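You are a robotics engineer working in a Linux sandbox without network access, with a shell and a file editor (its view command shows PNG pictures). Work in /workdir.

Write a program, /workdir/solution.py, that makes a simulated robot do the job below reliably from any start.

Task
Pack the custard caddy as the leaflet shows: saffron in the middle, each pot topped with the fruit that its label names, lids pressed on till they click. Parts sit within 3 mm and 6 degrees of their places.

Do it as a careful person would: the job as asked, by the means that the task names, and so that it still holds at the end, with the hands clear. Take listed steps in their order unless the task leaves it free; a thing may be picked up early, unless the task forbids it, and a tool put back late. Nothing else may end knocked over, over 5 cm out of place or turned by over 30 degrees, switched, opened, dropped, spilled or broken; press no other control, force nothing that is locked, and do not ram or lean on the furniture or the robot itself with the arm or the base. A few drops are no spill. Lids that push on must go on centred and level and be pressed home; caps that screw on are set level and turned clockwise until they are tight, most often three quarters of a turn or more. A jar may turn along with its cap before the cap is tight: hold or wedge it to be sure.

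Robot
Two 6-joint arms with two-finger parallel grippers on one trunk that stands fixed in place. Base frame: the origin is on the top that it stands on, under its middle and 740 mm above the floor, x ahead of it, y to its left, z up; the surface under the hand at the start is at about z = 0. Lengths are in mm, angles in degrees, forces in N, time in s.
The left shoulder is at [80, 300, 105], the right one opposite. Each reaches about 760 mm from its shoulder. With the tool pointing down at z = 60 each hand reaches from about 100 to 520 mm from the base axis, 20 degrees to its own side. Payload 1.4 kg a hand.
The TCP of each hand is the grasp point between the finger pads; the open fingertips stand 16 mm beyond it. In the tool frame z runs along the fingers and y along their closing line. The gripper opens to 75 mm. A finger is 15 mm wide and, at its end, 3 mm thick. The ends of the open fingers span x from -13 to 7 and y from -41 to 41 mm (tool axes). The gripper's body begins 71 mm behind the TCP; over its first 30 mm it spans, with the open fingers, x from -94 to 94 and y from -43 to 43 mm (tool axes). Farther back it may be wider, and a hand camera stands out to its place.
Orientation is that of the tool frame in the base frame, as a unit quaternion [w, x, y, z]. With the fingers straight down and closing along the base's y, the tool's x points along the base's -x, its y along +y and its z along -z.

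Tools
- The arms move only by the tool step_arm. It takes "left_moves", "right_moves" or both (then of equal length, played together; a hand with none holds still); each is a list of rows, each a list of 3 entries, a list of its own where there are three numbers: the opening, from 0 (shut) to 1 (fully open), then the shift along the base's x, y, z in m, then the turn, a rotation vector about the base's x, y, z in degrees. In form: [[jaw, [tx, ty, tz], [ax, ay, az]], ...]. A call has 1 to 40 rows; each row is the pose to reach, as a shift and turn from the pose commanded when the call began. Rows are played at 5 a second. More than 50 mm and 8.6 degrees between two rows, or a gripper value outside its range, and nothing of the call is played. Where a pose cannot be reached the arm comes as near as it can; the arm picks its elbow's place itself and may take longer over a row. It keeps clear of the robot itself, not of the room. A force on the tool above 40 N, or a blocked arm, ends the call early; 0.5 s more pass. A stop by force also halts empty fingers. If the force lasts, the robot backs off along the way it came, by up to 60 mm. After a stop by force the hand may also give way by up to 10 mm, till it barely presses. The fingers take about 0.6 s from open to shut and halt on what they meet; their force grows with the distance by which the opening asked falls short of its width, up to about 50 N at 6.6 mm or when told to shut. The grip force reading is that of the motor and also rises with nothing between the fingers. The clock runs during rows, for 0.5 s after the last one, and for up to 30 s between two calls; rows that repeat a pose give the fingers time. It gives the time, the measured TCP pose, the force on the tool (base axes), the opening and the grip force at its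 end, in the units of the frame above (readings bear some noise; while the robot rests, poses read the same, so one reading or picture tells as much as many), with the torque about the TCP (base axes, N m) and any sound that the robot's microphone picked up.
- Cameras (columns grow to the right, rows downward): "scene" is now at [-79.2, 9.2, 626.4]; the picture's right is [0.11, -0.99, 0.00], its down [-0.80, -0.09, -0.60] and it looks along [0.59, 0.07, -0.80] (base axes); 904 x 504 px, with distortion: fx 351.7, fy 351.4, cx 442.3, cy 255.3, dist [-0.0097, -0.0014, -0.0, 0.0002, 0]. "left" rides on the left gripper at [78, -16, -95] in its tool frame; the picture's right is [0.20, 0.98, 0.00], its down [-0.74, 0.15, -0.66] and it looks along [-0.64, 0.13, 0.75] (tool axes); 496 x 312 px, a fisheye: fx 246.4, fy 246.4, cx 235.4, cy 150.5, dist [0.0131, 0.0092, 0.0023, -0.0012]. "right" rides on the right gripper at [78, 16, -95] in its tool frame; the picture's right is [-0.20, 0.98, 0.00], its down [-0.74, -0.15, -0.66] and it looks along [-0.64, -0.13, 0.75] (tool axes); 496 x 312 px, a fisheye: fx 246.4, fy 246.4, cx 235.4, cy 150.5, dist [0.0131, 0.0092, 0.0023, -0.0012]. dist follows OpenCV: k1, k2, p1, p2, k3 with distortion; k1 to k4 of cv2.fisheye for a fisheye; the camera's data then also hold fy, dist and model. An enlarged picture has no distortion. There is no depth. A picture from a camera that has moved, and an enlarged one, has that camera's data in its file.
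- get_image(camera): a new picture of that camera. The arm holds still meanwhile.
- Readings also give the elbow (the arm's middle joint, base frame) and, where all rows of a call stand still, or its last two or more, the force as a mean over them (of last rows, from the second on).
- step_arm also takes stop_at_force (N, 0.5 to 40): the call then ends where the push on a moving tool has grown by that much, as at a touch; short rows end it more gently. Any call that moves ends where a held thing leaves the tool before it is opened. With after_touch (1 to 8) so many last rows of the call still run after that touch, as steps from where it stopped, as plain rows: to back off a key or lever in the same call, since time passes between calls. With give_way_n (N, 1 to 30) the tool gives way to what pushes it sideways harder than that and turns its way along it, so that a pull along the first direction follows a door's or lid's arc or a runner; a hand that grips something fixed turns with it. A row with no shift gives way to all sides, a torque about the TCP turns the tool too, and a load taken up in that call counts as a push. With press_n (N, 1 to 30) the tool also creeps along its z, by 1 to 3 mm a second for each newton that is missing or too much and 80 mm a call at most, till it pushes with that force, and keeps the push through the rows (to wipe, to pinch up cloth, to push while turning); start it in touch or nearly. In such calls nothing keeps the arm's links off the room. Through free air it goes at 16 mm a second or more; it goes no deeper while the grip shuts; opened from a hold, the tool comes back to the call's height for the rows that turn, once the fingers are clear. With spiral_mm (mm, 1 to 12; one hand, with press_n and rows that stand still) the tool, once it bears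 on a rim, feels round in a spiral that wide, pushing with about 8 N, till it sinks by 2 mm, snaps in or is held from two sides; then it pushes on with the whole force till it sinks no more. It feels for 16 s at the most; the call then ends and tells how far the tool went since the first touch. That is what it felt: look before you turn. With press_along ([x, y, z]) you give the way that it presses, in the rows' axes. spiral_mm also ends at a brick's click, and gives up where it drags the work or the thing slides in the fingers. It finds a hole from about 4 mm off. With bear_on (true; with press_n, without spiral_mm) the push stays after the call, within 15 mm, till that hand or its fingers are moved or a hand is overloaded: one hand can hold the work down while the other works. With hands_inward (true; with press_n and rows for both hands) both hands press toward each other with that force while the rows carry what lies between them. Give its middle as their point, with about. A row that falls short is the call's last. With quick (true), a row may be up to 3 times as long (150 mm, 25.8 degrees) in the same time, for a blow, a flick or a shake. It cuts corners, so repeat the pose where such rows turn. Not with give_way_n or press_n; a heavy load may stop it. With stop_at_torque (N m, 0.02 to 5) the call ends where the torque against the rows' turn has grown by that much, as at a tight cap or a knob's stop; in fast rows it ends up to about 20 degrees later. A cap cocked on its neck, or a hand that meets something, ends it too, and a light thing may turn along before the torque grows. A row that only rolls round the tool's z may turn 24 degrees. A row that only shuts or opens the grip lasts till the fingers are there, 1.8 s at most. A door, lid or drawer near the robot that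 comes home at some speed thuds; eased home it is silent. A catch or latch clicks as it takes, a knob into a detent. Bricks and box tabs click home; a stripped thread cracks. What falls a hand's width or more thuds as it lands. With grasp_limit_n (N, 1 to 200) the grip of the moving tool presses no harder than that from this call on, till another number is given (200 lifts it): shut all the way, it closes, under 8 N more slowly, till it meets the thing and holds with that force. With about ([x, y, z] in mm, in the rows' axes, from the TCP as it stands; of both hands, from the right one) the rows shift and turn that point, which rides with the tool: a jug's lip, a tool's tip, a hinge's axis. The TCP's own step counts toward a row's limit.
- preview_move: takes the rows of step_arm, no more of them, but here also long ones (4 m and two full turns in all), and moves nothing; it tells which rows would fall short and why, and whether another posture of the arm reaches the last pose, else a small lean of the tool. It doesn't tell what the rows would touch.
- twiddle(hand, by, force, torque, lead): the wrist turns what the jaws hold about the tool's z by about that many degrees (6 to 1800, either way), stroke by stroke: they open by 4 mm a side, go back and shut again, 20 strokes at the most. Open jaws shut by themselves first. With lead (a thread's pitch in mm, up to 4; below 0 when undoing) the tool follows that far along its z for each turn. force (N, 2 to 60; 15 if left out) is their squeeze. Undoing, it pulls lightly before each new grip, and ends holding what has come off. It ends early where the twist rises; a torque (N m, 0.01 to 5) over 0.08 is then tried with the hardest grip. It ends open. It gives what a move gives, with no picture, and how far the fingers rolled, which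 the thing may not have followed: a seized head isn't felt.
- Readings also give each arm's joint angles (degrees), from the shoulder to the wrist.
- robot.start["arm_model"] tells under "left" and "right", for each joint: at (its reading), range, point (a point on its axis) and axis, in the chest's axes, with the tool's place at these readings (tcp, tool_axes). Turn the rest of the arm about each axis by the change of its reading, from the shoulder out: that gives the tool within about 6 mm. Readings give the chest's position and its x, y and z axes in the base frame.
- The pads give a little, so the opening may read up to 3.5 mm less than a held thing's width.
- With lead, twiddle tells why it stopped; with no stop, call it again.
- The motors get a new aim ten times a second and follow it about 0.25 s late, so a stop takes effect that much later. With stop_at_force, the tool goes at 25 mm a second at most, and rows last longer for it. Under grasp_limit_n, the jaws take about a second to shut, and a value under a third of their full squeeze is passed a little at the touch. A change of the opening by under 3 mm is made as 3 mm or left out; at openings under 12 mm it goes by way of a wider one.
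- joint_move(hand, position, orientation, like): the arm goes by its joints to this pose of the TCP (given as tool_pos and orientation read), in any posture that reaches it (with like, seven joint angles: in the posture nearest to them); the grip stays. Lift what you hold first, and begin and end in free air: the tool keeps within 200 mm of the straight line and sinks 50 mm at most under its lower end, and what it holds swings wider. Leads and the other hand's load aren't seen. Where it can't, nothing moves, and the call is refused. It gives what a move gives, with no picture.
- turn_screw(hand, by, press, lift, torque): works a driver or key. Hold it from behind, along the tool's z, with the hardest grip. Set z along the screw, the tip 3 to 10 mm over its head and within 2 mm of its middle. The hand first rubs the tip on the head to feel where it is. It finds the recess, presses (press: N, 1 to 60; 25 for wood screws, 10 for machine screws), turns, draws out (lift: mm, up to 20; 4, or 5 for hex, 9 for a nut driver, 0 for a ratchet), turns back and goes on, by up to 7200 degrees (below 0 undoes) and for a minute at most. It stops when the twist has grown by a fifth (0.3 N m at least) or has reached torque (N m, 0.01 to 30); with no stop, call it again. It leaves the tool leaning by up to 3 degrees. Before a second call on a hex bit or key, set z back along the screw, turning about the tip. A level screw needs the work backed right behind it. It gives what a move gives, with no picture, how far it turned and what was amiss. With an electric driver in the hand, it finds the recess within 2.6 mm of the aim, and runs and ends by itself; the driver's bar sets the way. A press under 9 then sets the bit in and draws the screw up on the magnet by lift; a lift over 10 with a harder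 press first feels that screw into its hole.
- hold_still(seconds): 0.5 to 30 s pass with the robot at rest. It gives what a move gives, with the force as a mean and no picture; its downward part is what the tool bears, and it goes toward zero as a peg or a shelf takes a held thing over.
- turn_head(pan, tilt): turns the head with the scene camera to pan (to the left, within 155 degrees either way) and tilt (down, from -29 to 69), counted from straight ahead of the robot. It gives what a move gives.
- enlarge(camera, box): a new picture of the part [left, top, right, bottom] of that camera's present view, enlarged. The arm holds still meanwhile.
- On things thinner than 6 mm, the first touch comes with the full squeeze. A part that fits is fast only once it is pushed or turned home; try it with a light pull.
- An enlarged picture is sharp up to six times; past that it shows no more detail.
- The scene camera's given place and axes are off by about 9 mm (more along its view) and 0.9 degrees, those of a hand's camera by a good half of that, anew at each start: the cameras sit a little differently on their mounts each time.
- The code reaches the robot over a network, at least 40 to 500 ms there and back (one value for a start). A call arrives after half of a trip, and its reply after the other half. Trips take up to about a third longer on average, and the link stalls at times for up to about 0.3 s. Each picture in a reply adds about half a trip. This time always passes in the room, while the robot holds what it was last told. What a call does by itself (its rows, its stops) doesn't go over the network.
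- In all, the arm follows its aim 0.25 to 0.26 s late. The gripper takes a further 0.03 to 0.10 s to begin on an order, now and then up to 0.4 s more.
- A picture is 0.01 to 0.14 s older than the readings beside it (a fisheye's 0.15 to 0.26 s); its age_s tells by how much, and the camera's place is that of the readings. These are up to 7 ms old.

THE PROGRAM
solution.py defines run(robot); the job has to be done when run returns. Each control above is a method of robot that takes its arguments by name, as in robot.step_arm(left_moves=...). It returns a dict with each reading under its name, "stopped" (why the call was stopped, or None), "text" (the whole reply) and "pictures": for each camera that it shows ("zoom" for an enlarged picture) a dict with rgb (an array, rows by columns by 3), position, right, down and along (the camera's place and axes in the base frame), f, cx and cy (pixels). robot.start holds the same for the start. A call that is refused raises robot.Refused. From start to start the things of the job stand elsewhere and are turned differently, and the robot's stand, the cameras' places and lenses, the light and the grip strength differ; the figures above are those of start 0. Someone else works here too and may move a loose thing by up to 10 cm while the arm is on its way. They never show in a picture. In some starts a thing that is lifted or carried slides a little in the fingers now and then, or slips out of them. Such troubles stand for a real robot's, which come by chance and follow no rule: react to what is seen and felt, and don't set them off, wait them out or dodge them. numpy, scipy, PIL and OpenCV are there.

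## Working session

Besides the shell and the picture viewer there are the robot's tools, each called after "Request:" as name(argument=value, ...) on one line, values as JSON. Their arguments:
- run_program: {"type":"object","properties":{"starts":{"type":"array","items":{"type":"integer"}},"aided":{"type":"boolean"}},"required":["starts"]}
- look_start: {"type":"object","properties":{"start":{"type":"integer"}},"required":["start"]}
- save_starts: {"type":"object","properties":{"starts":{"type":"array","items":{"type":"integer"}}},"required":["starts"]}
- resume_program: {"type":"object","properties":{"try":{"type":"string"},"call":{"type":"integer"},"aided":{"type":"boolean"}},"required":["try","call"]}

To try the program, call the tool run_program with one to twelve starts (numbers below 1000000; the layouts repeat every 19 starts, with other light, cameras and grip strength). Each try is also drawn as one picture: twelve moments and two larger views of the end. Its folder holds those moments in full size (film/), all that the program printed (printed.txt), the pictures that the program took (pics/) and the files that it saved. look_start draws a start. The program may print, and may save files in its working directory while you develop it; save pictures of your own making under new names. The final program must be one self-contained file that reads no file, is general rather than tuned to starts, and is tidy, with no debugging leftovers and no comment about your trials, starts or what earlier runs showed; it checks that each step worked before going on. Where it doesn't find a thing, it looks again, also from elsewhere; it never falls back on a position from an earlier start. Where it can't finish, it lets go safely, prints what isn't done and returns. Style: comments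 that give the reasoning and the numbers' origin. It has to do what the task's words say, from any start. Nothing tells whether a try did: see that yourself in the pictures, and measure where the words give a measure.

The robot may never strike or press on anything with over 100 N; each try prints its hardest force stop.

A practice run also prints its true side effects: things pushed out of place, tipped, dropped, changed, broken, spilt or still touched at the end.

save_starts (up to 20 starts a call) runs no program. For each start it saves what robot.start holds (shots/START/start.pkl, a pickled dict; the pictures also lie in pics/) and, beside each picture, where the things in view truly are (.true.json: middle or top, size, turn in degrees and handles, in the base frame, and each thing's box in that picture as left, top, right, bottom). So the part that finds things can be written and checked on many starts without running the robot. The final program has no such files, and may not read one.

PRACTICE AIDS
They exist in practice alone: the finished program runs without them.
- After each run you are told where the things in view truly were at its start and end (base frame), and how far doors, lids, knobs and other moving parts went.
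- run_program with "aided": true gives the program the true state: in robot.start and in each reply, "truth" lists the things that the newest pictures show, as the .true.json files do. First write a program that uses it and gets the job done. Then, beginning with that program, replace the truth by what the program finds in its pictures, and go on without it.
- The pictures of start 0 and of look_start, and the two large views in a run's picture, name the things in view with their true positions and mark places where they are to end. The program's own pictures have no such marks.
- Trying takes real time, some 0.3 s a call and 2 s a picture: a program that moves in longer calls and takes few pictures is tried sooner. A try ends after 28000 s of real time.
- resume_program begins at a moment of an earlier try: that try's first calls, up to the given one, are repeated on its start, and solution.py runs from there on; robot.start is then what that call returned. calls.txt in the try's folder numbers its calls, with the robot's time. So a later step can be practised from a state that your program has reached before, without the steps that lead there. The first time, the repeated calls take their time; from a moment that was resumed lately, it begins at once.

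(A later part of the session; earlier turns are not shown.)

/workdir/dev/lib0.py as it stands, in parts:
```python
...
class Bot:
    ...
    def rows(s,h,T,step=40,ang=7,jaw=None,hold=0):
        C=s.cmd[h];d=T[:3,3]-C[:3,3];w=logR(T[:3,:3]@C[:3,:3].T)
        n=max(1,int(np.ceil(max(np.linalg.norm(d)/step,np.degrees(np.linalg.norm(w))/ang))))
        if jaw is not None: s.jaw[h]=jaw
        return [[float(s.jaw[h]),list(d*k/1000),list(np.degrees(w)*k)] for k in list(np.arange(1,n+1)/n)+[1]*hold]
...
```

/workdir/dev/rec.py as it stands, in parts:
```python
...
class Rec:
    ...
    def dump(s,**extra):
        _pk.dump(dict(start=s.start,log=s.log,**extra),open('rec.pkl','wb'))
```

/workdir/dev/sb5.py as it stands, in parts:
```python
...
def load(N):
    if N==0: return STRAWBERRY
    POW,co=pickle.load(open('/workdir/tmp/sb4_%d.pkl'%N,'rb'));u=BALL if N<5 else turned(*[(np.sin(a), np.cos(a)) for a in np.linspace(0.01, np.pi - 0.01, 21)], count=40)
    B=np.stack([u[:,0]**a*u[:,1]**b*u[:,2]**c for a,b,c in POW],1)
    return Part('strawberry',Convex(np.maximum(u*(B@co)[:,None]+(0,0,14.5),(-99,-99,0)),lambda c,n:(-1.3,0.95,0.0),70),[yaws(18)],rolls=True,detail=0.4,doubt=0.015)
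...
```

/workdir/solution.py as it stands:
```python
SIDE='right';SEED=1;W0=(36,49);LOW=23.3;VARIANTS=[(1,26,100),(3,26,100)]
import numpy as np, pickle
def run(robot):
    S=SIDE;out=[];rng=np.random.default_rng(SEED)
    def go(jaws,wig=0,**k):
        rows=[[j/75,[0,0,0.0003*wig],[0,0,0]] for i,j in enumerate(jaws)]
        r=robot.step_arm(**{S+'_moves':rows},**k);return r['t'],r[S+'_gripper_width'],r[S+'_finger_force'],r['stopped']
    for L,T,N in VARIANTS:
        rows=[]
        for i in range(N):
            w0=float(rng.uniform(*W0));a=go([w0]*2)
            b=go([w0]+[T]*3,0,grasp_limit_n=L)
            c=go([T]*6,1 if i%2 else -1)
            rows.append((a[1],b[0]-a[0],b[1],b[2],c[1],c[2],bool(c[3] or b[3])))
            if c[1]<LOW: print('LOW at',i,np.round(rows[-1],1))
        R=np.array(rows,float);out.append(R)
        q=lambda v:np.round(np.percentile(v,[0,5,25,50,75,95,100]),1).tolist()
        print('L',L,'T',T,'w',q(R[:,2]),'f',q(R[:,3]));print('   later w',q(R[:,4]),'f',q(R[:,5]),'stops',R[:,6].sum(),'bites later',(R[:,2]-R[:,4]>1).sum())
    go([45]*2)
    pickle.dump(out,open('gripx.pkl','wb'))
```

```bash
cd /workdir && for r in 040 041 042 043 044 046 047 048; do echo "== $r"; head -c 1500 runs/${r}_start*/printed.txt; echo; ls runs/${r}_start* | tr '\n' ' '; done
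```

```text
== 040
right air 49 [49, 24, 24, 24] L 3 dt 2.8 22.8/0.0 24.9/0.0 23.7/0.1 23.7/0.1 23.7/0.1 24.9/0.0 23.7/0.1 23.7/0.1 24.9/0.1 24.9/0.2 24.0/0.1 24.0/0.1 24.0/0.0 24.0/0.1
right air 49 [49, 24, 24, 24] L 200 dt 1.6 24.0/0.0 24.0/0.1 24.0/0.0 24.0/0.1 24.0/0.1 24.0/0.2 24.0/0.1 24.0/0.1
right air 31 [31, 25, 25, 25] L 3 dt 1.6 24.9/0.0 24.0/0.0 24.0/0.0 24.9/0.0 24.0/0.0 24.9/0.0 24.0/0.1 24.0/0.0 24.0/0.1 24.0/0.1
right air 31 [28, 28, 25, 25] L 200 dt 1.4 24.9/0.1 24.9/0.1 24.9/0.1 24.9/0.1 24.9/0.1 24.9/0.0 24.9/0.1 24.9/0.1
right air 31 [28, 28, 25, 25] L 3 dt 1.4 24.0/0.0 24.0/0.1 24.0/0.1 24.0/0.0 24.0/0.1 24.0/0.1 24.0/0.0 24.0/0.1
left ban 37 [37, 26, 26, 26] L 3 dt 2.0 26.4/1.5 26.1/0.0! 24.3/0.2 24.3/0.6 24.6/0.8 26.4/0.2 24.6/0.6 26.7/0.0 26.7/0.1 26.7/0.0 26.7/0.0 24.6/0.6
left ban 31 [31, 25, 25, 25] L 3 dt 1.6 24.0/0.8 24.9/0.5 24.9/0.0 24.3/1.0 24.3/0.4 24.3/0.8 24.6/0.4 24.6/0.5 24.0/1.5 24.9/0.3 24.0/0.9 24.3/0.6 24.3/0.7 24.6/0.7
left ban 31 [28, 28, 25, 25] L 3 dt 1.4 23.7/0.9 24.0/0.7 24.0/1.3 24.3/0.9 24.3/0.8 24.6/0.3 24.6/0.6 24.0/1.8 24.0/0.5 24.3/0.9 25.2/0.1 24.3/0.8 24.6/0.7 23.7/1.4
left ban 37 [37, 0, 0, 0] L 1 dt 2.1 24.0/1.1 24.0/1.1 24.3/0.7 21.9/2.8 21.0/3.7 24.3/0.6 21.9/2.9 24.0/1.3 24.3/1.4 24.3/1.0 24.6/1.1 21.0/5.2 24.0/1.0 24.0/1.1
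left ban 31 [28, 28, 25, 25] L 200 dt 1.4 25.2/0.3 25.2/0.3 25.2/0.2 25.2/0.2 25.2/0.0 25.2/0.0 25.2/0.2 25.2/0.0 25.2/0.1 25.2/0.0 25.2/0.1 25.2/0.0 25.2/0.0 25.2/0.0
left ban 37 [37, 24, 24, 24] L 3 dt 2.0 24.3/0.
calls.txt film film.png pics printed.txt solution.py == 041
left 33 [30, 30, 27, 27] L 200 dt 1.4 25.5/2.3! 27.0/1.2! 27.0/1.3! 26.7/0.0!

calls.txt film film.png pics printed.txt solution.py == 042
left 37 [0, 0] L 1 dt 1.6 26.4/1.3 27.6/0.3 27.0/1.4 27.9/0.6 27.3/0.8 27.3/0.5 24.3/4.6 27.3/1.3 27.6/0.5 26.7/1.7 27.0/0.8 27.3/0.8 27.3/1.1 27.6/0.9 26.7/1.1 27.0/1.8 24.3/5.4 27.3/1.8 24.3/5.6 27.3/0.8 27.6/0.1 27.6/0.3 27.0/1.0 27.3/1.2 27.3/1.0
left 37 [0, 0] L 2 dt 2.1 23.4/5.3 25.2/3.3 23.4/5.5 26.7/0.9 27.0/1.2 26.4/1.5 26.7/1.2 24.6/4.0 27.0/1.2 25.2/14.1 24.6/4.0 24.9/3.0 24.6/11.1 27.0/1.8 25.8/1.1 27.0/1.3 23.4/6.4 24.3/5.0 23.1/5.6 24.9/2.8 22.5/0.7

calls.txt film film.png pics printed.txt solution.py == 043
(1, 2, 2) 26.4/1.3>26.4/1.8>26.4/1.4 | 26.7/1.3>26.7/1.6>26.7/1.5 | 27.0/1.6>21.3/16.9>20.7/5.8 | 24.0/1.6>20.1/16.5>20.1/6.0 | 24.3/0.3>20.4/4.8>20.4/5.0 | 20.4/4.7>20.4/4.5>20.4/4.9 | 20.7/5.3>20.4/4.6>20.4/5.0 | 23.7/0.7>20.1/5.8>20.1/6.2 | 22.5/1.4>22.5/1.8>22.5/2.1 | 23.7/1.1>18.9/4.7>19.2/6.0 | 21.6/2.0>21.6/1.7>21.6/2.1 | 21.9/1.7>21.9/1.7>21.9/1.8 | 22.2/1.2>22.2/1.7>22.2/1.0 | 21.6/1.0>21.6/1.9>21.6/2.0 | 19.2/2.2>18.6/6.0>18.6/5.5 | 21.0/1.2>21.0/2.1>21.0/2.1
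(1, 3, 3) 21.3/1.9>17.1/17.4>17.4/7.4 | 21.6/0.8>15.6/16.6>16.8/6.6 | 17.1/5.3>17.1/5.0>17.1/5.5 | 18.0/3.4>18.0/4.0>18.0/3.1 | 16.8/16.3>16.8/5.9>16.8/6.2 | 17.4/4.6>17.4/4.7>17.4/4.8 | 19.8/1.5>18.0/4.0>18.0/3.9 | 16.8/0.8>16.8/6.2>16.8/6.9 | 16.8/12.7>16.8/7.0>16.8/6.3 | 19.2/1.9>19.2/2.0>19.2/2.0 | 18.0/4.5>18.0/3.5>18.0/4.1 | 18.6/2.4>18.6/2.8>18.6/2.1 | 17.1/7.4>16.5/5.5>16.5/5.8 | 16.5/6.6>16.8/5.5>16.8/6.2 | 18.9/1.3>16.5/6.8>16.5/6.5 | 18.6/1.6>15.9/5.9>16.5/6.1
(1, 1, 1) 19.5/1.5>19.5/0.1>19.5/0.3 | 18.0/2.4>18.0/2.3>18.0/2.4 | 18.3/2.3>18.3/2.6>18.3/1.8 | 19.5/0.8>19.5/0.2>19.5/1.2 | 18.6/1.4>18.6/1.7>18.6/1.1 | 18.9/1.2>18.9/1.3>18.9/1.5 | 18.3/2.0>18.3/2.0>18.3/1.6 | 18.6/1.2>18.6/1.2>18.6/1.4 | 18.0/2.4>18.0/2.6>18.0/2.1 | 19.2/0.6>19.2/0.8>19.2/0.9 | 19.2/0.8>19.2/0.7>19.2/1.3 | 19.5/0.7>19.5/1.1>19.5/0.8 | 18.9/2.0>18.9/2.1>18.9/1.4 | 18.3/1.9>18.3/2.0>18.3/1.8 | 18.6/1.6>18.6/1.5>18.6/1.9 | 18.0/1.9>18.0/2.5>18.0/2.0
0.0/40.1

calls.txt film film.png pics printed.txt solution.py == 044
24.0/5.0>24.0/4.6 slid 0.3 | 23.1/5.2>23.1/5.2 slid 0.1 | 25.5/1.9>25.5/1.8 slid 0.1 | 26.7/0.7>26.7/0.9 slid 0.1 | 23.4/5.6>23.4/4.8 slid 0.1 | 25.8/1.9>25.8/1.8 slid 0.1 | 24.3/3.1>24.3/2.6 slid 0.0 | 25.8/1.6>25.8/1.5 slid 0.1 | 24.3/3.3>24.3/3.7 slid 0.0 | 25.8/2.2>25.8/1.7 slid 0.1 | 23.7/3.9>23.7/4.5 slid 0.1 | 26.7/1.2>26.7/1.2 slid 0.1 | 23.4/4.8>23.4/4.0 slid 0.1 | 26.7/1.2>26.7/1.4 slid 0.2 | 24.6/3.8>24.6/3.4 slid 0.1 | 25.2/2.6>25.2/2.6 slid 0.0 | 27.3/0.6>27.3/0.4 slid 0.1 | 25.8/2.1>25.8/2.2 slid 0.1 | 24.6/3.4>24.6/2.9 slid 0.1 | 22.8/5.5>22.8/5.0 slid 0.0 | 23.7/3.3>23.7/3.1 slid 0.0 | 22.8/5.2>22.8/5.0 slid 0.0 | 25.2/2.2>25.2/1.4 slid 0.1 | 25.5/1.6>25.5/1.5 slid 0.1 | calls 713 real 383 cpu 58

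calls.txt dbg_0280_inspect_banana.jpg dbg_0282_inspect_banana.jpg dbg_0285_inspect_banana.jpg dbg_0287_inspect_banana.jpg dbg_0290_inhand_banana.jpg dbg_0293_inhand_banana.jpg dbg_0300_inspect_banana.jpg dbg_0302_inspect_banana.jpg dbg_0306_inspect_banana.jpg dbg_0309_inhand_banana.jpg dbg_0312_inhand_banana.jpg dbg_0318_inspect_banana.jpg dbg_0320_inspect_banana.jpg dbg_0326_inspect_banana.jpg dbg_0329_inhand_banana.jpg dbg_0331_inhand_banana.jpg dbg_0338_inspect_banana.jpg dbg_0340_inspect_banana.jpg dbg_0344_inspect_banana.jpg dbg_0347_inhand_banana.jpg dbg_0350_inhand_banana.jpg dbg_0356_inspect_banana.jpg dbg_0358_inspect_banana.jpg dbg_0363_inspect_banana.jpg dbg_0366_inhand_banana.jpg dbg_0368_inhand_banana.jpg dbg_0375_inspect_banana.jpg dbg_0377_inspect_banana.jpg dbg_0381_inspect_banana.jpg dbg_0384_inhand_banana.jpg dbg_0387_inhand_banana.jpg dbg_0393_inspect_banana.jpg dbg_0395_inspect_banana.jpg dbg_0399_inspect_banana.jpg dbg_0402_inhand_banana.jpg dbg_0404_inhand_banana.jpg dbg_0411_inspect_banana.jpg dbg_0413_inspect_banana.jpg dbg_0417_inspect_banana.jpg dbg_0420_inhand_banana.jpg dbg_0423_inhand_banana.jpg dbg_0429_inspect_banana.jpg dbg_0431_inspect_banana.jpg dbg_0435_inspect_banana.jpg dbg_0438_inhand_banana.jpg dbg_0440_inhand_banana.jpg dbg_0447_inspect_banana.jpg dbg_0449_inspect_banana.jpg dbg_0452_inspect_banana.jpg dbg_0455_inhand_banana.jpg dbg_0458_inhand_banana.jpg dbg_0464_inspect_banana.jpg dbg_0466_inspect_banana.jpg dbg_0472_inspect_banana.jpg dbg_0475_inhand_banana.jpg dbg_0477_inhand_banana.jpg dbg_0484_inspect_banana.jpg dbg_0486_inspect_banana.jpg dbg_0489_inspect_banana.jpg dbg_0492_inhand_banana.jpg dbg_0495_inhand_banana.jpg dbg_0501_inspect_banana.jpg dbg_0503_inspect_banana.jpg dbg_0507_inspect_banana.jpg dbg_0510_inhand_banana.jpg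 dbg_0512_inhand_banana.jpg dbg_0519_inspect_banana.jpg dbg_0521_inspect_banana.jpg dbg_0524_inspect_banana.jpg dbg_0527_inhand_banana.jpg dbg_0530_inhand_banana.jpg dbg_0536_inspect_banana.jpg dbg_0538_inspect_banana.jpg dbg_0542_inspect_banana.jpg dbg_0545_inhand_banana.jpg dbg_0547_inhand_banana.jpg dbg_0554_inspect_banana.jpg dbg_0556_inspect_banana.jpg dbg_0560_inspect_banana.jpg dbg_0563_inhand_banana.jpg dbg_0566_inhand_banana.jpg dbg_0572_inspect_banana.jpg dbg_0574_inspect_banana.jpg dbg_0577_inspect_banana.jpg dbg_0580_inhand_banana.jpg dbg_0582_inhand_banana.jpg dbg_0589_inspect_banana.jpg dbg_0591_inspect_banana.jpg dbg_0594_inspect_banana.jpg dbg_0597_inhand_banana.jpg dbg_0600_inhand_banana.jpg dbg_0606_inspect_banana.jpg dbg_0608_inspect_banana.jpg dbg_0611_inspect_banana.jpg dbg_0614_inhand_banana.jpg dbg_0616_inhand_banana.jpg dbg_0623_inspect_banana.jpg dbg_0625_inspect_banana.jpg dbg_0629_inspect_banana.jpg dbg_0632_inhand_banana.jpg dbg_0635_inhand_banana.jpg dbg_0641_inspect_banana.jpg dbg_0643_inspect_banana.jpg dbg_0646_inspect_banana.jpg dbg_0649_inhand_banana.jpg dbg_0651_inhand_banana.jpg dbg_0658_inspect_banana.jpg dbg_0660_inspect_banana.jpg dbg_0663_inspect_banana.jpg dbg_0666_inhand_banana.jpg dbg_0669_inhand_banana.jpg dbg_0675_inspect_banana.jpg dbg_0677_inspect_banana.jpg dbg_0682_inspect_banana.jpg dbg_0685_inspect_banana.jpg dbg_0688_inhand_banana.jpg dbg_0690_inhand_banana.jpg dbg_0697_inspect_banana.jpg dbg_0699_inspect_banana.jpg dbg_0703_inspect_banana.jpg dbg_0706_inhand_banana.jpg dbg_0709_inhand_banana.jpg film film.png pics printed.txt rec.pkl solution.py trace.txt == 046
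48.9 0.1

calls.txt film film.png pics printed.txt solution.py == 047
19.4 11.9

calls.txt film film.png printed.txt solution.py == 048
42.9 n2 1.9:27.0/0.9 2.7:27.0/1.7 3.8:27.0/1.3 4.8:27.0/1.6
35.1 n1 1.7:24.1/6.1 2.5:23.8/5.0 3.5:23.8/4.4 4.6:23.8/4.9
33.8 n1 1.2:27.0/1.0 1.9:27.0/1.4 3.0:27.0/0.5 4.0:27.0/1.5
48.0 n3 2.3:26.4/1.5 3.1:26.4/2.1 4.2:26.4/1.6 5.2:26.4/1.9
43.4 n3 2.1:27.6/1.1 2.9:27.6/1.2 3.9:27.6/0.6 5.0:27.6/1.1
42.5 n3 2.2:26.8/1.5 3.0:26.8/1.4 4.0:26.8/1.3 5.1:26.8/1.0
47.8 n1 2.0:25.7/4.8 2.7:25.4/2.7 3.8:25.4/2.9 4.8:25.4/3.4
34.3 n3 1.5:27.6/1.0 2.3:27.6/1.3 3.4:27.6/0.9 4.4:27.6/1.4
46.5 n2 2.1:27.6/1.0 2.9:27.6/0.7 3.9:27.6/0.3 5.0:27.6/0.6
44.6 n1 1.7:26.9/12.1 2.5:25.2/2.9 3.5:25.2/3.4 4.6:25.2/2.6
36.1 n1 1.4:26.5/1.2 2.1:26.5/0.9 3.2:26.5/2.1 4.2:26.5/1.2
42.5 n3 2.1:27.7/0.3 2.9:27.7/1.1 3.9:27.7/0.9 5.0:27.7/0.4
38.7 n2 1.8:26.9/1.9 2.6:26.9/1.6 3.6:26.9/0.8 4.7:26.9/1.2
34.8 n2 2.0:23.8/6.1 2.8:23.7/4.8 3.8:23.7/5.3 4.9:23.7/5.5
35.6 n1 1.3:25.5/4.3 2.0:25.2/3.0 3.1:25.2/3.3 4.1:25.2/3.0
43.2 n3 2.1:27.4/0.8 2.9:27.4/0.8 3.9:27.4/1.2 5.0:27.4/0.9
43.4 n3 2.7:23.9/5.1 3.5:23.9/4.8 4.5:23.9/4.8 5.5:23.9/5.0
48.9 n2 2.3:27.0/0.8 3.1:27.0/2.0 4.2:27.2/1.1 5.2:27.0/1.2
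49.1 n2 2.3:27.3/0.9 3.1:27.3/1.4 4.1:27.3/0.5 5.2:27.3/1.4
43.3 n3 2.6:24.1/4.3 3.4:24.1/5.1 4.4:24.1/4.5 5.5:24.1/4.6
43.9 n3 2.8:24.1/4.7 3.5:24.1/4.6 4.6:24.1/5.0 5.6:24.1/4.6
36.0 n2 1.6:26.4/2.3 2.3:26.4/1.1 3.4:26.4/1.3 4.4:26.4/1.9
44.5 n3 2.1:25.0/3.1 2.9:25.0/2.9 3.9:25.0/2.3 5.0:25.0/3.0
39.0 n2 1.5:26.3/1.8 2.3:26.4/2.1 3.3:26.4/1.5 4.4:26.4/1.4
41.3 n3 2.5:25.0/2.6 3.3:25.0/3.4 4.3:25.0/2.9 5.4:25.0/3.0
calls.txt film film.png pics printed.txt solution.py 
```

```bash
cd /workdir && cat runs/041_start245/solution.py; tail -22 runs/041_start245/calls.txt; tail -c 900 runs/040_start245/printed.txt; python3 -c "
import pickle,numpy as np
o=pickle.load(open('runs/049_start248/gripx.pkl','rb'))
R=o[1];i=np.argsort(R[:,0]);print(' '.join('%.1f>%.1f(%.1f)'%(r[0],r[2],r[1]) for r in R[i]))
"
```

```text
def run(robot):
    def jaw(side,vals,**o):
        r=robot.step_arm(**{side+'_moves':[[v/75,[0,0,0],[0,0,0]] for v in vals]},**o)
        return r[side+'_gripper_width'],r[side+'_finger_force'],r['t'],bool(r['stopped'])
    def trial(side,pre,vals,lim,n):
        out=[]
        for _ in range(n):
            t0=jaw(side,[pre]*2,grasp_limit_n=lim)[2];w,f,t,s=jaw(side,vals);out.append('%.1f/%.1f%s'%(w,f,'!'*s))
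            if f<0.6*(27.2-w) and f<1: break
        print(side,pre,vals,'L',lim,'dt %.1f'%(t-t0),' '.join(out));return len(out)==n
    for t in TRIALS:
        if not trial(SIDE,*t): break
SIDE='left'
TRIALS=[(33,[30,30,27,27],200,10),(32,[29,29,26,26],200,25),(31,[28,28,25,25],200,25),(30,[27,27,24,24],200,25),(37,[25,25],200,25)]
272 416.2 s enlarge
273 416.5 s enlarge
274 419.1 s step_arm
275 421.5 s step_arm
276 421.6 s enlarge
277 421.9 s enlarge
278 426.7 s step_arm
279 426.8 s enlarge
280 429.0 s step_arm
281 429.1 s enlarge
282 431.2 s step_arm
283 432.4 s step_arm
284 434.0 s step_arm
285 434.1 s enlarge
286 435.4 s step_arm
287 436.7 s step_arm
288 437.9 s step_arm
289 439.2 s step_arm
290 440.4 s step_arm
291 442.0 s step_arm
292 443.2 s step_arm
293 444.6 s step_arm
an 37 [37, 26, 26, 26] L 3 dt 2.0 26.4/1.5 26.1/0.0! 24.3/0.2 24.3/0.6 24.6/0.8 26.4/0.2 24.6/0.6 26.7/0.0 26.7/0.1 26.7/0.0 26.7/0.0 24.6/0.6
left ban 31 [31, 25, 25, 25] L 3 dt 1.6 24.0/0.8 24.9/0.5 24.9/0.0 24.3/1.0 24.3/0.4 24.3/0.8 24.6/0.4 24.6/0.5 24.0/1.5 24.9/0.3 24.0/0.9 24.3/0.6 24.3/0.7 24.6/0.7
left ban 31 [28, 28, 25, 25] L 3 dt 1.4 23.7/0.9 24.0/0.7 24.0/1.3 24.3/0.9 24.3/0.8 24.6/0.3 24.6/0.6 24.0/1.8 24.0/0.5 24.3/0.9 25.2/0.1 24.3/0.8 24.6/0.7 23.7/1.4
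left ban 37 [37, 0, 0, 0] L 1 dt 2.1 24.0/1.1 24.0/1.1 24.3/0.7 21.9/2.8 21.0/3.7 24.3/0.6 21.9/2.9 24.0/1.3 24.3/1.4 24.3/1.0 24.6/1.1 21.0/5.2 24.0/1.0 24.0/1.1
left ban 31 [28, 28, 25, 25] L 200 dt 1.4 25.2/0.3 25.2/0.3 25.2/0.2 25.2/0.2 25.2/0.0 25.2/0.0 25.2/0.2 25.2/0.0 25.2/0.1 25.2/0.0 25.2/0.1 25.2/0.0 25.2/0.0 25.2/0.0
left ban 37 [37, 24, 24, 24] L 3 dt 2.0 24.3/0.1 24.3/0.0 24.3/0.1 22.5/1.2 24.9/0.0 23.7/0.2
36.4>26.4(1.8) 36.7>26.7(1.8) 36.7>26.7(1.8) 36.8>25.0(2.0) 37.1>27.0(1.7) 37.1>27.0(1.8) 38.0>25.0(2.0) 38.0>25.0(2.0) 38.0>25.9(2.0) 38.0>25.0(1.9) 38.0>26.0(1.8) 38.0>26.3(2.4) 38.4>25.4(1.9) 38.6>25.6(1.9) 38.6>25.6(1.9) 38.9>25.9(2.0) 39.0>26.0(2.0) 39.0>26.0(1.9) 39.3>26.3(2.0) 39.4>24.6(1.9) 39.6>24.7(2.1) 39.6>26.7(1.9) 39.6>26.7(2.0) 39.6>26.7(2.0) 39.6>26.7(2.3) 40.0>25.0(2.0) 40.0>27.0(2.1) 40.0>27.0(2.2) 40.0>27.0(2.0) 40.0>25.0(2.2) 40.3>24.4(2.3) 40.4>25.4(2.0) 40.6>24.6(2.2) 40.8>25.7(2.1) 41.0>25.9(1.9) 41.0>25.0(2.2) 41.0>25.0(2.2) 41.0>25.0(2.2) 41.0>25.0(2.1) 41.2>25.2(2.2) 41.2>25.2(2.1) 41.3>25.4(2.2) 41.3>25.4(2.2) 41.3>25.4(2.1) 41.3>25.4(2.2) 41.6>25.6(2.2) 41.9>25.9(2.2) 41.9>26.9(2.1) 41.9>25.9(2.1) 41.9>25.9(2.2) 42.0>26.0(2.1) 42.0>26.0(2.1) 42.4>26.4(2.4) 42.4>26.4(2.1) 42.6>26.7(2.2) 43.0>27.0(2.3) 43.0>25.0(2.4) 43.0>27.0(2.2) 43.0>27.0(2.4) 43.2>24.3(2.3) 43.6>24.7(2.3) 43.7>24.8(2.4) 43.9>25.0(2.3) 43.9>25.0(2.3) 44.2>26.3(2.4) 44.5>25.4(2.3) 44.5>26.4(2.4) 44.5>25.4(2.4) 44.9>25.9(2.3) 44.9>25.9(2.4) 45.0>26.0(2.4) 45.0>27.0(2.5) 45.2>26.3(2.4) 45.4>26.4(2.4) 45.6>26.7(2.4) 45.8>25.0(2.3) 45.8>26.8(2.3) 45.9>25.0(2.4) 46.0>25.0(2.5) 46.0>27.0(2.3) 46.0>27.0(2.4) 46.0>27.0(2.6) 46.0>25.0(2.6) 46.4>24.4(2.6) 46.5>24.6(2.6) 46.7>25.7(2.4) 46.9>25.0(2.6) 47.1>25.0(2.6) 47.2>26.3(2.4) 47.5>25.4(2.5) 47.6>25.6(2.6) 48.0>26.0(2.5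) 48.0>27.0(2.5) 48.2>26.3(2.5) 48.4>26.4(2.5) 48.4>26.4(2.6) 48.4>26.4(2.6) 48.6>26.7(2.6) 48.6>26.7(2.5) 49.0>27.0(2.5)
```

```bash
cd /workdir && cat > dev/gripx.py <<'EOF'
import numpy as np, pickle
def run(robot):
    S=SIDE;rows=[];rng=np.random.default_rng(SEED)
    def go(jaws,wig=0,**k):
        r=[[j/75,[0,0,0.0003*wig],[0,0,0]] for i,j in enumerate(jaws)]
        r=robot.step_arm(**{S+'_moves':r},**k);return r['t'],r[S+'_gripper_width'],r[S+'_finger_force'],r['stopped']
    for i in range(N):
        w0=float(rng.uniform(*W0));a=go([w0]*2)
        b=go([w0]+[T]*3,0,grasp_limit_n=L)
        c=go([T]*2)
        rows.append((a[1],b[0]-a[0],b[1],b[2],c[1],c[2],bool(c[3] or b[3])))
        if np.max([r[4] for r in rows[-6:]])<LOW: break
    go([45]*2)
    pickle.dump(np.array(rows,float),open('gripx.pkl','wb'));print(len(rows))
EOF
(echo "SIDE='right';SEED=2;W0=(40,49);LOW=20;L=1;T=0;N=300"; cat dev/gripx.py) > solution.py
```

```text
(no output)
```

Request:
resume_program(try="045_start248", call=451)

```text
start 248: the program ran to its end; ended at 1367 s after 379 calls; force stops 0; side effects: fc banana broken; picture: runs/050_start248/film.png
truly, at the start (base frame, mm): custard caddy middle [317.0, -100.0, 15.0], turned -90.0 degrees; saffron tin middle [234.0, 286.0, 30.0], turned -171.0 degrees; custard pot middle [177.0, 111.0, 32.0], turned 10.0 degrees; custard pot middle [289.0, 169.0, 37.0], turned 169.0 degrees; custard pot middle [160.0, 211.0, 27.0], turned 101.0 degrees; custard pot middle [368.0, 171.0, 37.0], turned 90.0 degrees; ripe strawberry middle [147.0, -181.0, 14.0], turned 153.0 degrees; seedless grape middle [161.0, -249.0, 11.0], turned 36.0 degrees; apple piece middle [238.0, -302.0, 21.0], turned -143.0 degrees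; banana slice middle [235.0, 34.0, 13.0], turned 9.0 degrees; dome lid middle [262.0, -424.0, 32.0], turned 98.0 degrees; dome lid middle [297.0, -576.0, 27.0], turned 19.0 degrees; dome lid middle [373.0, -417.0, 32.0], turned 87.0 degrees; dome lid middle [390.0, -500.0, 32.0], turned -113.0 degrees; pot board middle [318.0, 175.0, 5.0], turned -90.0 degrees; lid board middle [323.0, -419.0, 5.0], turned -93.0 degrees
truly, at the end (base frame, mm): custard caddy middle [318.0, -100.0, 15.0], turned -90.0 degrees; saffron tin middle [319.0, -100.0, 31.0], turned 99.0 degrees; custard pot middle [371.0, -150.0, 38.0], turned 157.0 degrees; custard pot middle [369.0, -50.0, 38.0], turned -176.0 degrees; custard pot middle [270.0, -49.0, 38.0], turned -55.0 degrees; custard pot middle [269.0, -150.0, 38.0], turned 10.0 degrees; ripe strawberry middle [270.0, -50.0, 69.0], turned -88.0 degrees; seedless grape middle [270.0, -150.0, 66.0], turned 158.0 degrees; apple piece middle [370.0, -50.0, 66.0], turned -90.0 degrees; banana slice middle [382.0, -100.0, 37.0], turned 123.0 degrees; dome lid middle [297.0, -576.0, 27.0], turned 19.0 degrees; dome lid middle [373.0, -417.0, 32.0], turned 87.0 degrees; caddy leaflet middle [562.0, -98.0, 133.0], turned -90.0 degrees; lemon wedge middle [318.0, 83.0, 20.0], turned 175.0 degrees; pot board middle [318.0, 175.0, 5.0], turned -90.0 degrees; lid board middle [323.0, -419.0, 5.0], turned -93.0 degrees
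126
```

```bash
cd /workdir && python3 -c "
import pickle,numpy as np
R=pickle.load(open('runs/050_start248/gripx.pkl','rb'))
print(' '.join('%.1f/%.0f%s'%(r[4],r[5],'+' if r[1]-(r[0]-r[4])/17.5>1.55 else '') for r in R))
"
```

```text
27.0/1 27.3/1 25.0/3+ 23.7/5+ 26.9/1 25.4/2 26.7/1 27.8/1 27.0/1 27.2/2 26.5/1 25.1/3 26.5/2+ 27.6/1 27.7/1 27.9/1 27.0/2 27.3/1 27.4/1 26.7/1 26.9/2 27.0/1 27.3/1+ 25.0/3 27.0/1 26.5/2 26.7/1 27.8/1 26.3/1 23.9/4+ 27.2/1 27.3/1 27.6/1 25.1/3 27.2/1 23.8/5+ 25.4/3 26.7/2 25.1/3 26.5/1 25.1/3 26.5/2 25.1/3 24.7/3+ 27.9/0+ 23.7/5+ 25.1/2 26.5/1+ 27.6/1 25.2/3 24.2/4+ 26.1/2+ 26.5/1 25.1/3 27.3/1 26.5/2 26.8/1 27.9/1 24.6/4+ 25.2/3 23.7/5+ 26.9/2+ 27.0/1 23.7/5+ 27.8/2 25.4/2 23.9/5+ 20.7/6+ 23.1/2+ 24.3/1+ 22.0/3+ 23.1/2 24.4/0+ 23.7/1+ 20.2/6+ 22.5/2 23.7/1+ 22.9/2 22.4/2 23.7/1+ 21.3/4 23.4/1 23.7/1 21.3/3 18.5/6+ 20.9/2 21.2/2 22.4/1+ 22.4/0 21.6/1 20.9/2+ 22.1/1+ 22.2/1 21.4/1+ 21.6/1+ 21.8/1+ 19.5/4+ 21.7/2 19.4/4 18.6/6+ 21.7/2 21.1/2 21.3/1+ 20.5/2+ 20.9/2 22.0/1+ 21.3/1 20.5/2+ 21.1/2+ 22.1/1 21.3/1 18.5/6+ 19.2/3 21.4/1+ 20.8/2+ 21.1/2+ 18.5/6+ 21.7/1 21.1/2 21.2/2+ 15.1/15+ 16.5/6+ 17.9/2+ 19.2/1+ 19.4/1+ 19.5/1+
```

```bash
cd /workdir && sed -i 's/w0=float(rng.uniform(\*W0));a=go(\[w0\]\*2)/w0=float(rng.uniform(*W0));go([42],grasp_limit_n=200);a=go([w0]*2)/' dev/gripx.py && (echo "SIDE='right';SEED=3;W0=(28.5,33.5);LOW=25;L=1;T=0;N=200"; cat dev/gripx.py) > solution.py
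```

```text
(no output)
```

Request:
resume_program(try="045_start248", call=451)

```text
start 248: the program ran to its end; ended at 762 s after 5 calls; force stops 0; side effects: none; picture: runs/051_start248/film.png
truly, at the start (base frame, mm): custard caddy middle [317.0, -100.0, 15.0], turned -90.0 degrees; saffron tin middle [234.0, 286.0, 30.0], turned -171.0 degrees; custard pot middle [177.0, 111.0, 32.0], turned 10.0 degrees; custard pot middle [289.0, 169.0, 37.0], turned 169.0 degrees; custard pot middle [160.0, 211.0, 27.0], turned 101.0 degrees; custard pot middle [368.0, 171.0, 37.0], turned 90.0 degrees; ripe strawberry middle [147.0, -181.0, 14.0], turned 153.0 degrees; seedless grape middle [161.0, -249.0, 11.0], turned 36.0 degrees; apple piece middle [238.0, -302.0, 21.0], turned -143.0 degrees; banana slice middle [235.0, 34.0, 13.0], turned 9.0 degrees; dome lid middle [262.0, -424.0, 32.0], turned 98.0 degrees; dome lid middle [297.0, -576.0, 27.0], turned 19.0 degrees; dome lid middle [373.0, -417.0, 32.0], turned 87.0 degrees; dome lid middle [390.0, -500.0, 32.0], turned -113.0 degrees; pot board middle [318.0, 175.0, 5.0], turned -90.0 degrees; lid board middle [323.0, -419.0, 5.0], turned -93.0 degrees
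truly, at the end (base frame, mm): custard caddy middle [318.0, -100.0, 15.0], turned -90.0 degrees; saffron tin middle [319.0, -100.0, 31.0], turned 99.0 degrees; custard pot middle [371.0, -150.0, 38.0], turned 157.0 degrees; custard pot middle [369.0, -50.0, 38.0], turned -176.0 degrees; custard pot middle [270.0, -49.0, 38.0], turned -55.0 degrees; custard pot middle [269.0, -150.0, 38.0], turned 10.0 degrees; ripe strawberry middle [270.0, -50.0, 69.0], turned -88.0 degrees; seedless grape middle [270.0, -150.0, 66.0], turned 158.0 degrees; apple piece middle [370.0, -50.0, 66.0], turned -90.0 degrees; banana slice middle [382.0, -102.0, 37.0], turned 117.0 degrees; dome lid middle [297.0, -576.0, 27.0], turned 19.0 degrees; dome lid middle [373.0, -417.0, 32.0], turned 87.0 degrees; caddy leaflet middle [562.0, -98.0, 133.0], turned -90.0 degrees; lemon wedge middle [318.0, 83.0, 20.0], turned 175.0 degrees; pot board middle [318.0, 175.0, 5.0], turned -90.0 degrees; lid board middle [323.0, -419.0, 5.0], turned -93.0 degrees
1
```

```bash
cd /workdir && python3 -c "
import pickle,numpy as np
R=pickle.load(open('runs/051_start248/gripx.pkl','rb'))
print(' '.join('%.1f'%r[4] for r in R[-14:]))
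i=np.argsort(R[:,0])
print(' '.join('%.1f>%.1f/%.0f(%.1f)'%(r[0],r[4],r[5],r[1]) for r in R[i]))
"
```

```text
21.7
28.9>21.7/5(2.1)
```

```bash
cd /workdir && sed -i 's/if np.max(\[r\[4\] for r in rows\[-6:\]\])<LOW: break/if len(rows)>5 and np.max([r[4]+r[5]\/1.1 for r in rows[-4:]])<LOW: break/' dev/gripx.py && (echo "SIDE='right';SEED=4;W0=(30.5,36.5);LOW=26.8;L=1;T=0;N=200"; cat dev/gripx.py) > solution.py
```

```text
(no output)
```

Request:
resume_program(try="045_start248", call=451)

```text
start 248: the program ran to its end; ended at 975 s after 181 calls; force stops 0; side effects: fc banana broken; picture: runs/052_start248/film.png
truly, at the start (base frame, mm): custard caddy middle [317.0, -100.0, 15.0], turned -90.0 degrees; saffron tin middle [234.0, 286.0, 30.0], turned -171.0 degrees; custard pot middle [177.0, 111.0, 32.0], turned 10.0 degrees; custard pot middle [289.0, 169.0, 37.0], turned 169.0 degrees; custard pot middle [160.0, 211.0, 27.0], turned 101.0 degrees; custard pot middle [368.0, 171.0, 37.0], turned 90.0 degrees; ripe strawberry middle [147.0, -181.0, 14.0], turned 153.0 degrees; seedless grape middle [161.0, -249.0, 11.0], turned 36.0 degrees; apple piece middle [238.0, -302.0, 21.0], turned -143.0 degrees; banana slice middle [235.0, 34.0, 13.0], turned 9.0 degrees; dome lid middle [262.0, -424.0, 32.0], turned 98.0 degrees; dome lid middle [297.0, -576.0, 27.0], turned 19.0 degrees; dome lid middle [373.0, -417.0, 32.0], turned 87.0 degrees; dome lid middle [390.0, -500.0, 32.0], turned -113.0 degrees; pot board middle [318.0, 175.0, 5.0], turned -90.0 degrees; lid board middle [323.0, -419.0, 5.0], turned -93.0 degrees
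truly, at the end (base frame, mm): custard caddy middle [318.0, -100.0, 15.0], turned -90.0 degrees; saffron tin middle [319.0, -100.0, 31.0], turned 99.0 degrees; custard pot middle [371.0, -150.0, 38.0], turned 157.0 degrees; custard pot middle [369.0, -50.0, 38.0], turned -176.0 degrees; custard pot middle [270.0, -49.0, 38.0], turned -55.0 degrees; custard pot middle [269.0, -150.0, 38.0], turned 10.0 degrees; ripe strawberry middle [270.0, -50.0, 69.0], turned -88.0 degrees; seedless grape middle [270.0, -150.0, 66.0], turned 158.0 degrees; apple piece middle [370.0, -50.0, 66.0], turned -90.0 degrees; banana slice middle [382.0, -102.0, 37.0], turned 119.0 degrees; dome lid middle [297.0, -576.0, 27.0], turned 19.0 degrees; dome lid middle [373.0, -417.0, 32.0], turned 87.0 degrees; caddy leaflet middle [562.0, -98.0, 133.0], turned -90.0 degrees; lemon wedge middle [318.0, 83.0, 20.0], turned 175.0 degrees; pot board middle [318.0, 175.0, 5.0], turned -90.0 degrees; lid board middle [323.0, -419.0, 5.0], turned -93.0 degrees
45
```

```bash
cd /workdir && python3 -c "
import pickle,numpy as np
R=pickle.load(open('runs/052_start248/gripx.pkl','rb'))
print(' '.join('%.1f>%.1f/%.0f'%(r[0],r[4],r[5]) for r in R[-7:]))
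R=R[:-4]
i=np.argsort(R[:,0])
print(' '.join('%.1f>%.1f%s'%(r[0],r[4],'+'*int(r[1]>1.9)) for r in R[i]))
"
```

```text
33.1>26.5/2 31.5>27.6/0 34.6>25.2/3 35.2>21.3/6 31.3>24.6/1 33.5>24.1/2 33.0>22.6/3
30.8>27.0 31.3>27.6 31.5>27.6 31.5>27.6 31.9>25.4 32.2>23.7+ 32.2>26.7 32.5>26.7 32.8>25.4 32.8>25.2 33.0>25.5 33.1>26.5 33.1>26.5 33.3>26.7 33.4>27.6 33.4>26.7 33.5>26.8 33.5>26.8 33.8>27.0 33.9>27.0 34.1>27.2 34.3>27.6 34.3>27.6 34.5>27.6 34.6>25.1 34.6>25.2 34.6>27.8 34.8>27.9 35.2>24.1+ 35.4>23.9+ 35.5>26.8 35.8>25.4 35.8>25.2 35.9>26.3 35.9>25.4 36.0>27.2 36.0>26.3 36.1>26.4 36.5>26.8 36.7>26.8+ 36.7>27.0+
```

```bash
cd /workdir && cat > dev/gripx.py <<'EOF'
import numpy as np, pickle
def run(robot):
    S=SIDE;rows=[];rng=np.random.default_rng(SEED)
    def go(jaws,wig=0,**k):
        r=[[j/75,[0,0,0.001*wig*((len(jaws)-i+1)%2)],[0,0,0]] for i,j in enumerate(jaws)]
        r=robot.step_arm(**{S+'_moves':r},**k);return r['t'],r[S+'_gripper_width'],r[S+'_finger_force'],r['stopped']
    for i in range(N):
        w0=float(rng.uniform(*W0));a=go([w0]*2)
        b=go([T]*ROWS,WIG,grasp_limit_n=L)
        c=go([T]*2)
        rows.append((a[1],b[0]-a[0],b[1],b[2],c[1],c[2],bool(c[3] or b[3])))
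        if len(rows)>5 and np.max([r[4]+r[5]/1.1 for r in rows[-4:]])<LOW: break
    go([45]*2)
    R=np.array(rows,float);pickle.dump(R,open('gripx.pkl','wb'))
    print(len(R),'dt',np.percentile(R[:,1],[0,50,100]).round(1),'hist 19..29',np.histogram(R[:-3,4],np.arange(19,30))[0],'later',(R[:,2]-R[:,4]>1).sum())
    print(' '.join('%.1f>%.1f/%.0f>%.1f/%.0f'%(r[0],r[2],r[3],r[4],r[5]) for r in R[-7:]))
EOF
(echo "SIDE='right';SEED=5;W0=(36,42);LOW=26.8;L=1;T=0;N=200;ROWS=10;WIG=2"; cat dev/gripx.py) > solution.py
```

```text
(no output)
```

Request:
resume_program(try="045_start248", call=451)

```text
start 248: the program ran to its end; ended at 847 s after 58 calls; force stops 0; side effects: fc banana broken; picture: runs/053_start248/film.png
truly, at the start (base frame, mm): custard caddy middle [317.0, -100.0, 15.0], turned -90.0 degrees; saffron tin middle [234.0, 286.0, 30.0], turned -171.0 degrees; custard pot middle [177.0, 111.0, 32.0], turned 10.0 degrees; custard pot middle [289.0, 169.0, 37.0], turned 169.0 degrees; custard pot middle [160.0, 211.0, 27.0], turned 101.0 degrees; custard pot middle [368.0, 171.0, 37.0], turned 90.0 degrees; ripe strawberry middle [147.0, -181.0, 14.0], turned 153.0 degrees; seedless grape middle [161.0, -249.0, 11.0], turned 36.0 degrees; apple piece middle [238.0, -302.0, 21.0], turned -143.0 degrees; banana slice middle [235.0, 34.0, 13.0], turned 9.0 degrees; dome lid middle [262.0, -424.0, 32.0], turned 98.0 degrees; dome lid middle [297.0, -576.0, 27.0], turned 19.0 degrees; dome lid middle [373.0, -417.0, 32.0], turned 87.0 degrees; dome lid middle [390.0, -500.0, 32.0], turned -113.0 degrees; pot board middle [318.0, 175.0, 5.0], turned -90.0 degrees; lid board middle [323.0, -419.0, 5.0], turned -93.0 degrees
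truly, at the end (base frame, mm): custard caddy middle [318.0, -100.0, 15.0], turned -90.0 degrees; saffron tin middle [319.0, -100.0, 31.0], turned 99.0 degrees; custard pot middle [371.0, -150.0, 38.0], turned 157.0 degrees; custard pot middle [369.0, -50.0, 38.0], turned -176.0 degrees; custard pot middle [270.0, -49.0, 38.0], turned -55.0 degrees; custard pot middle [269.0, -150.0, 38.0], turned 10.0 degrees; ripe strawberry middle [270.0, -50.0, 69.0], turned -88.0 degrees; seedless grape middle [270.0, -150.0, 66.0], turned 158.0 degrees; apple piece middle [370.0, -50.0, 66.0], turned -90.0 degrees; banana slice middle [383.0, -100.0, 37.0], turned 121.0 degrees; dome lid middle [297.0, -576.0, 27.0], turned 19.0 degrees; dome lid middle [373.0, -417.0, 32.0], turned 87.0 degrees; caddy leaflet middle [562.0, -98.0, 133.0], turned -90.0 degrees; lemon wedge middle [318.0, 83.0, 20.0], turned 175.0 degrees; pot board middle [318.0, 175.0, 5.0], turned -90.0 degrees; lid board middle [323.0, -419.0, 5.0], turned -93.0 degrees
19 dt [2.5 2.6 3.1] hist 19..29 [0 0 1 0 1 1 4 6 3 0] later 0
39.0>26.4/1>26.4/2 41.3>23.8/5>23.8/5 41.9>25.4/3>25.4/3 41.3>20.7/4>21.2/5 38.2>22.8/3>22.8/3 38.7>22.5/3>22.5/4 40.6>24.7/1>24.7/1
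```

```bash
cd /workdir && cat > dev/gripx.py <<'EOF'
import numpy as np, pickle
def run(robot):
    S=SIDE;rows=[];rng=np.random.default_rng(SEED)
    def go(jaws,wig=0,**k):
        r=[[j/75,[0,0,0.001*wig*((len(jaws)-i+1)%2)],[0,0,0]] for i,j in enumerate(jaws)]
        r=robot.step_arm(**{S+'_moves':r},**k);return r['t'],r[S+'_gripper_width'],r[S+'_finger_force'],r['stopped']
    for i in range(N):
        w0=float(rng.uniform(*W0));a=go([w0]*2)
        b=go(ROWS,0,grasp_limit_n=L)
        c=go(ROWS[-1:]*4,1)
        rows.append((a[1],b[0]-a[0],b[1],b[2],c[1],c[2],bool(c[3] or b[3])))
        if b[1]<22.5 or c[1]<22.5: break
    go([45]*2)
    R=np.array(rows,float);pickle.dump(R,open('gripx.pkl','wb'))
    print(len(R),'dt',np.percentile(R[:,1],[0,50,100]).round(1),'hist 19..31',np.histogram(R[:,4],np.arange(19,32))[0],'later',(abs(R[:,2]-R[:,4])>1).sum(),'stops',R[:,6].sum())
    print(' '.join('%.1f>%.1f/%.0f>%.1f/%.1f'%(r[0],r[2],r[3],r[4],r[5]) for r in R[-12:]))
EOF
(echo "SIDE='right';SEED=6;W0=(40,49);L=1;N=120;ROWS=[0,27.7,27.7]"; cat dev/gripx.py) > solution.py
```

```text
(no output)
```

Request:
resume_program(try="045_start248", call=451)

```text
start 248: the program ran to its end; ended at 1380 s after 361 calls; force stops 0; side effects: fc banana broken; picture: runs/054_start248/film.png
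truly, at the start (base frame, mm): custard caddy middle [317.0, -100.0, 15.0], turned -90.0 degrees; saffron tin middle [234.0, 286.0, 30.0], turned -171.0 degrees; custard pot middle [177.0, 111.0, 32.0], turned 10.0 degrees; custard pot middle [289.0, 169.0, 37.0], turned 169.0 degrees; custard pot middle [160.0, 211.0, 27.0], turned 101.0 degrees; custard pot middle [368.0, 171.0, 37.0], turned 90.0 degrees; ripe strawberry middle [147.0, -181.0, 14.0], turned 153.0 degrees; seedless grape middle [161.0, -249.0, 11.0], turned 36.0 degrees; apple piece middle [238.0, -302.0, 21.0], turned -143.0 degrees; banana slice middle [235.0, 34.0, 13.0], turned 9.0 degrees; dome lid middle [262.0, -424.0, 32.0], turned 98.0 degrees; dome lid middle [297.0, -576.0, 27.0], turned 19.0 degrees; dome lid middle [373.0, -417.0, 32.0], turned 87.0 degrees; dome lid middle [390.0, -500.0, 32.0], turned -113.0 degrees; pot board middle [318.0, 175.0, 5.0], turned -90.0 degrees; lid board middle [323.0, -419.0, 5.0], turned -93.0 degrees
truly, at the end (base frame, mm): custard caddy middle [318.0, -100.0, 15.0], turned -90.0 degrees; saffron tin middle [319.0, -100.0, 31.0], turned 99.0 degrees; custard pot middle [371.0, -150.0, 38.0], turned 157.0 degrees; custard pot middle [369.0, -50.0, 38.0], turned -176.0 degrees; custard pot middle [270.0, -49.0, 38.0], turned -55.0 degrees; custard pot middle [269.0, -150.0, 38.0], turned 10.0 degrees; ripe strawberry middle [270.0, -50.0, 69.0], turned -88.0 degrees; seedless grape middle [270.0, -150.0, 66.0], turned 158.0 degrees; apple piece middle [370.0, -50.0, 66.0], turned -90.0 degrees; banana slice middle [382.0, -100.0, 37.0], turned 123.0 degrees; dome lid middle [297.0, -576.0, 27.0], turned 19.0 degrees; dome lid middle [373.0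, -417.0, 32.0], turned 87.0 degrees; caddy leaflet middle [562.0, -98.0, 133.0], turned -90.0 degrees; lemon wedge middle [318.0, 83.0, 20.0], turned 175.0 degrees; pot board middle [318.0, 175.0, 5.0], turned -90.0 degrees; lid board middle [323.0, -419.0, 5.0], turned -93.0 degrees
120 dt [2.1 2.6 3.3] hist 19..31 [ 0  0  0  0  0  0  6 24 51 39  0  0] later 5 stops 1.0
44.2>28.2/0>28.2/0.2 41.2>25.5/1>27.7/4.6 45.8>27.3/0>27.3/0.1 48.4>27.2/0>27.2/0.0 41.2>28.3/0>28.3/0.1 48.4>27.2/0>27.2/0.1 41.2>28.3/0>28.3/0.1 45.2>28.1/0>28.1/0.0 41.1>28.2/0>28.2/0.1 49.1>27.8/0>27.8/0.0 44.9>27.6/0>27.6/0.0 47.5>25.7/1>26.0/0.5
```

```bash
cd /workdir && python3 -c "
import pickle,numpy as np
R=pickle.load(open('runs/054_start248/gripx.pkl','rb'))
print(' '.join('%.1f/%.1f%s%s'%(r[2],r[3],'>%.1f'%r[4] if abs(r[4]-r[2])>.5 else '','!'*int(r[6])) for r in R))
"
```

```text
25.7/2.4 27.2/1.4 27.4/1.5 27.6/1.2 26.8/1.0 27.0/1.1 27.2/1.2 27.4/1.0 27.6/0.7 28.2/0.3>27.3! 27.6/4.3>28.6 26.0/0.1 27.7/0.0 27.6/0.0 28.6/0.9>27.6 27.9/0.1 27.4/0.1 27.4/0.0 28.5/0.0>25.6 27.9/0.1 27.8/0.1 28.1/0.0 26.1/0.7 26.3/0.3 28.3/0.1 27.9/0.1 28.2/0.1 26.3/0.5 28.5/0.4>25.9 27.9/0.1 26.1/0.2 27.8/0.2 28.1/0.1 26.1/0.9 28.3/0.1 27.9/0.1 28.1/0.1 26.1/0.1 26.3/0.4 28.3/0.1 27.9/0.1 26.1/0.5 28.3/0.1 27.8/0.0 25.9/0.4 27.7/0.1 27.9/0.0 26.1/0.1 28.3/0.0 25.5/0.7>28.6 27.9/0.0 28.1/0.0 28.2/0.0 27.9/0.2 28.1/0.1 26.3/0.4 28.3/0.1 27.9/0.1 27.4/0.0 28.6/0.5>25.7 27.9/0.0 26.1/0.6 26.1/0.4 27.8/0.0 27.8/0.2 27.9/0.2 26.1/0.5 28.2/0.1 27.9/0.1 26.0/0.5 28.2/0.0 27.9/0.0 25.9/0.2 27.8/0.1 27.9/0.0 26.1/0.1 26.3/0.3 27.8/0.1 27.9/0.0 26.1/0.7 28.2/0.2 28.3/0.0 25.5/0.8 27.9/0.0 28.1/0.0 26.3/0.1 27.8/0.0 25.9/0.1 28.1/0.1 27.9/0.0 26.0/0.4 27.7/0.1 27.6/0.0 27.2/0.0 28.1/0.1 27.9/0.1 28.1/0.1 28.2/0.0 28.3/0.0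 28.1/0.0 28.2/0.1 28.3/0.1 28.3/0.0 28.2/0.2 28.3/0.0 28.1/0.1 28.1/0.0 28.2/0.0 28.2/0.1 25.5/0.7>27.7 27.3/0.0 27.2/0.0 28.3/0.3 27.2/0.0 28.3/0.1 28.1/0.0 28.2/0.2 27.8/0.0 27.6/0.0 25.7/1.4
```

```bash
cd /workdir && cat > dev/gripx.py <<'EOF'
import numpy as np, pickle
def run(robot):
    S=SIDE;rows=[];rng=np.random.default_rng(SEED)
    def go(jaws,wig=0,**k):
        r=[[j/75,[0,0,0.001*wig*((len(jaws)-i+1)%2)],[0,0,0]] for i,j in enumerate(jaws)]
        r=robot.step_arm(**{S+'_moves':r},**k);return r['t'],r[S+'_gripper_width'],r[S+'_finger_force'],r['stopped']
    for i in range(N):
        w0=float(rng.uniform(*W0));a=go([38,w0,w0],grasp_limit_n=200)
        b=go(ROWS,0,grasp_limit_n=L)
        rows.append((a[1],b[0]-a[0],b[1],b[2],w0,a[2],bool(a[3] or b[3])))
        if b[1]<22.5: break
        go([38])
    R=np.array(rows,float);pickle.dump(R,open('gripx.pkl','wb'))
    print(len(R),'dt',np.percentile(R[:,1],[0,50,100]).round(1),'stops',R[:,6].sum(),'pre err',np.percentile(R[:,0]-R[:,4],[0,50,100]).round(1))
    for w in np.unique(R[:,0]):
        k=R[:,0]==w;print(w,' '.join('%.1f%s'%(r[2],'+'*int(r[1]>np.median(R[:,1])+0.3)) for r in R[k][np.argsort(R[k,2])]))
EOF
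(echo "SIDE='right';SEED=7;W0=(32.0,32.8);L=1;N=130;ROWS=[0,0,0]"; cat dev/gripx.py) > solution.py; python3 - <<'EOF'
import json,glob
s=set()
for f in glob.glob('/workdir/shots/*/pics/*scene*.true.json')+glob.glob('/workdir/shots/*/*scene*.true.json'):
    d=json.load(open(f)); d=d if isinstance(d,list) else d.get('things',d)
    for t in d:
        if 'banana' in str(t.get('name',t)): s.add(str(t.get('size')))
print(s)
EOF
```

```text
{'[29.0, 29.0, 16.0]'}
```

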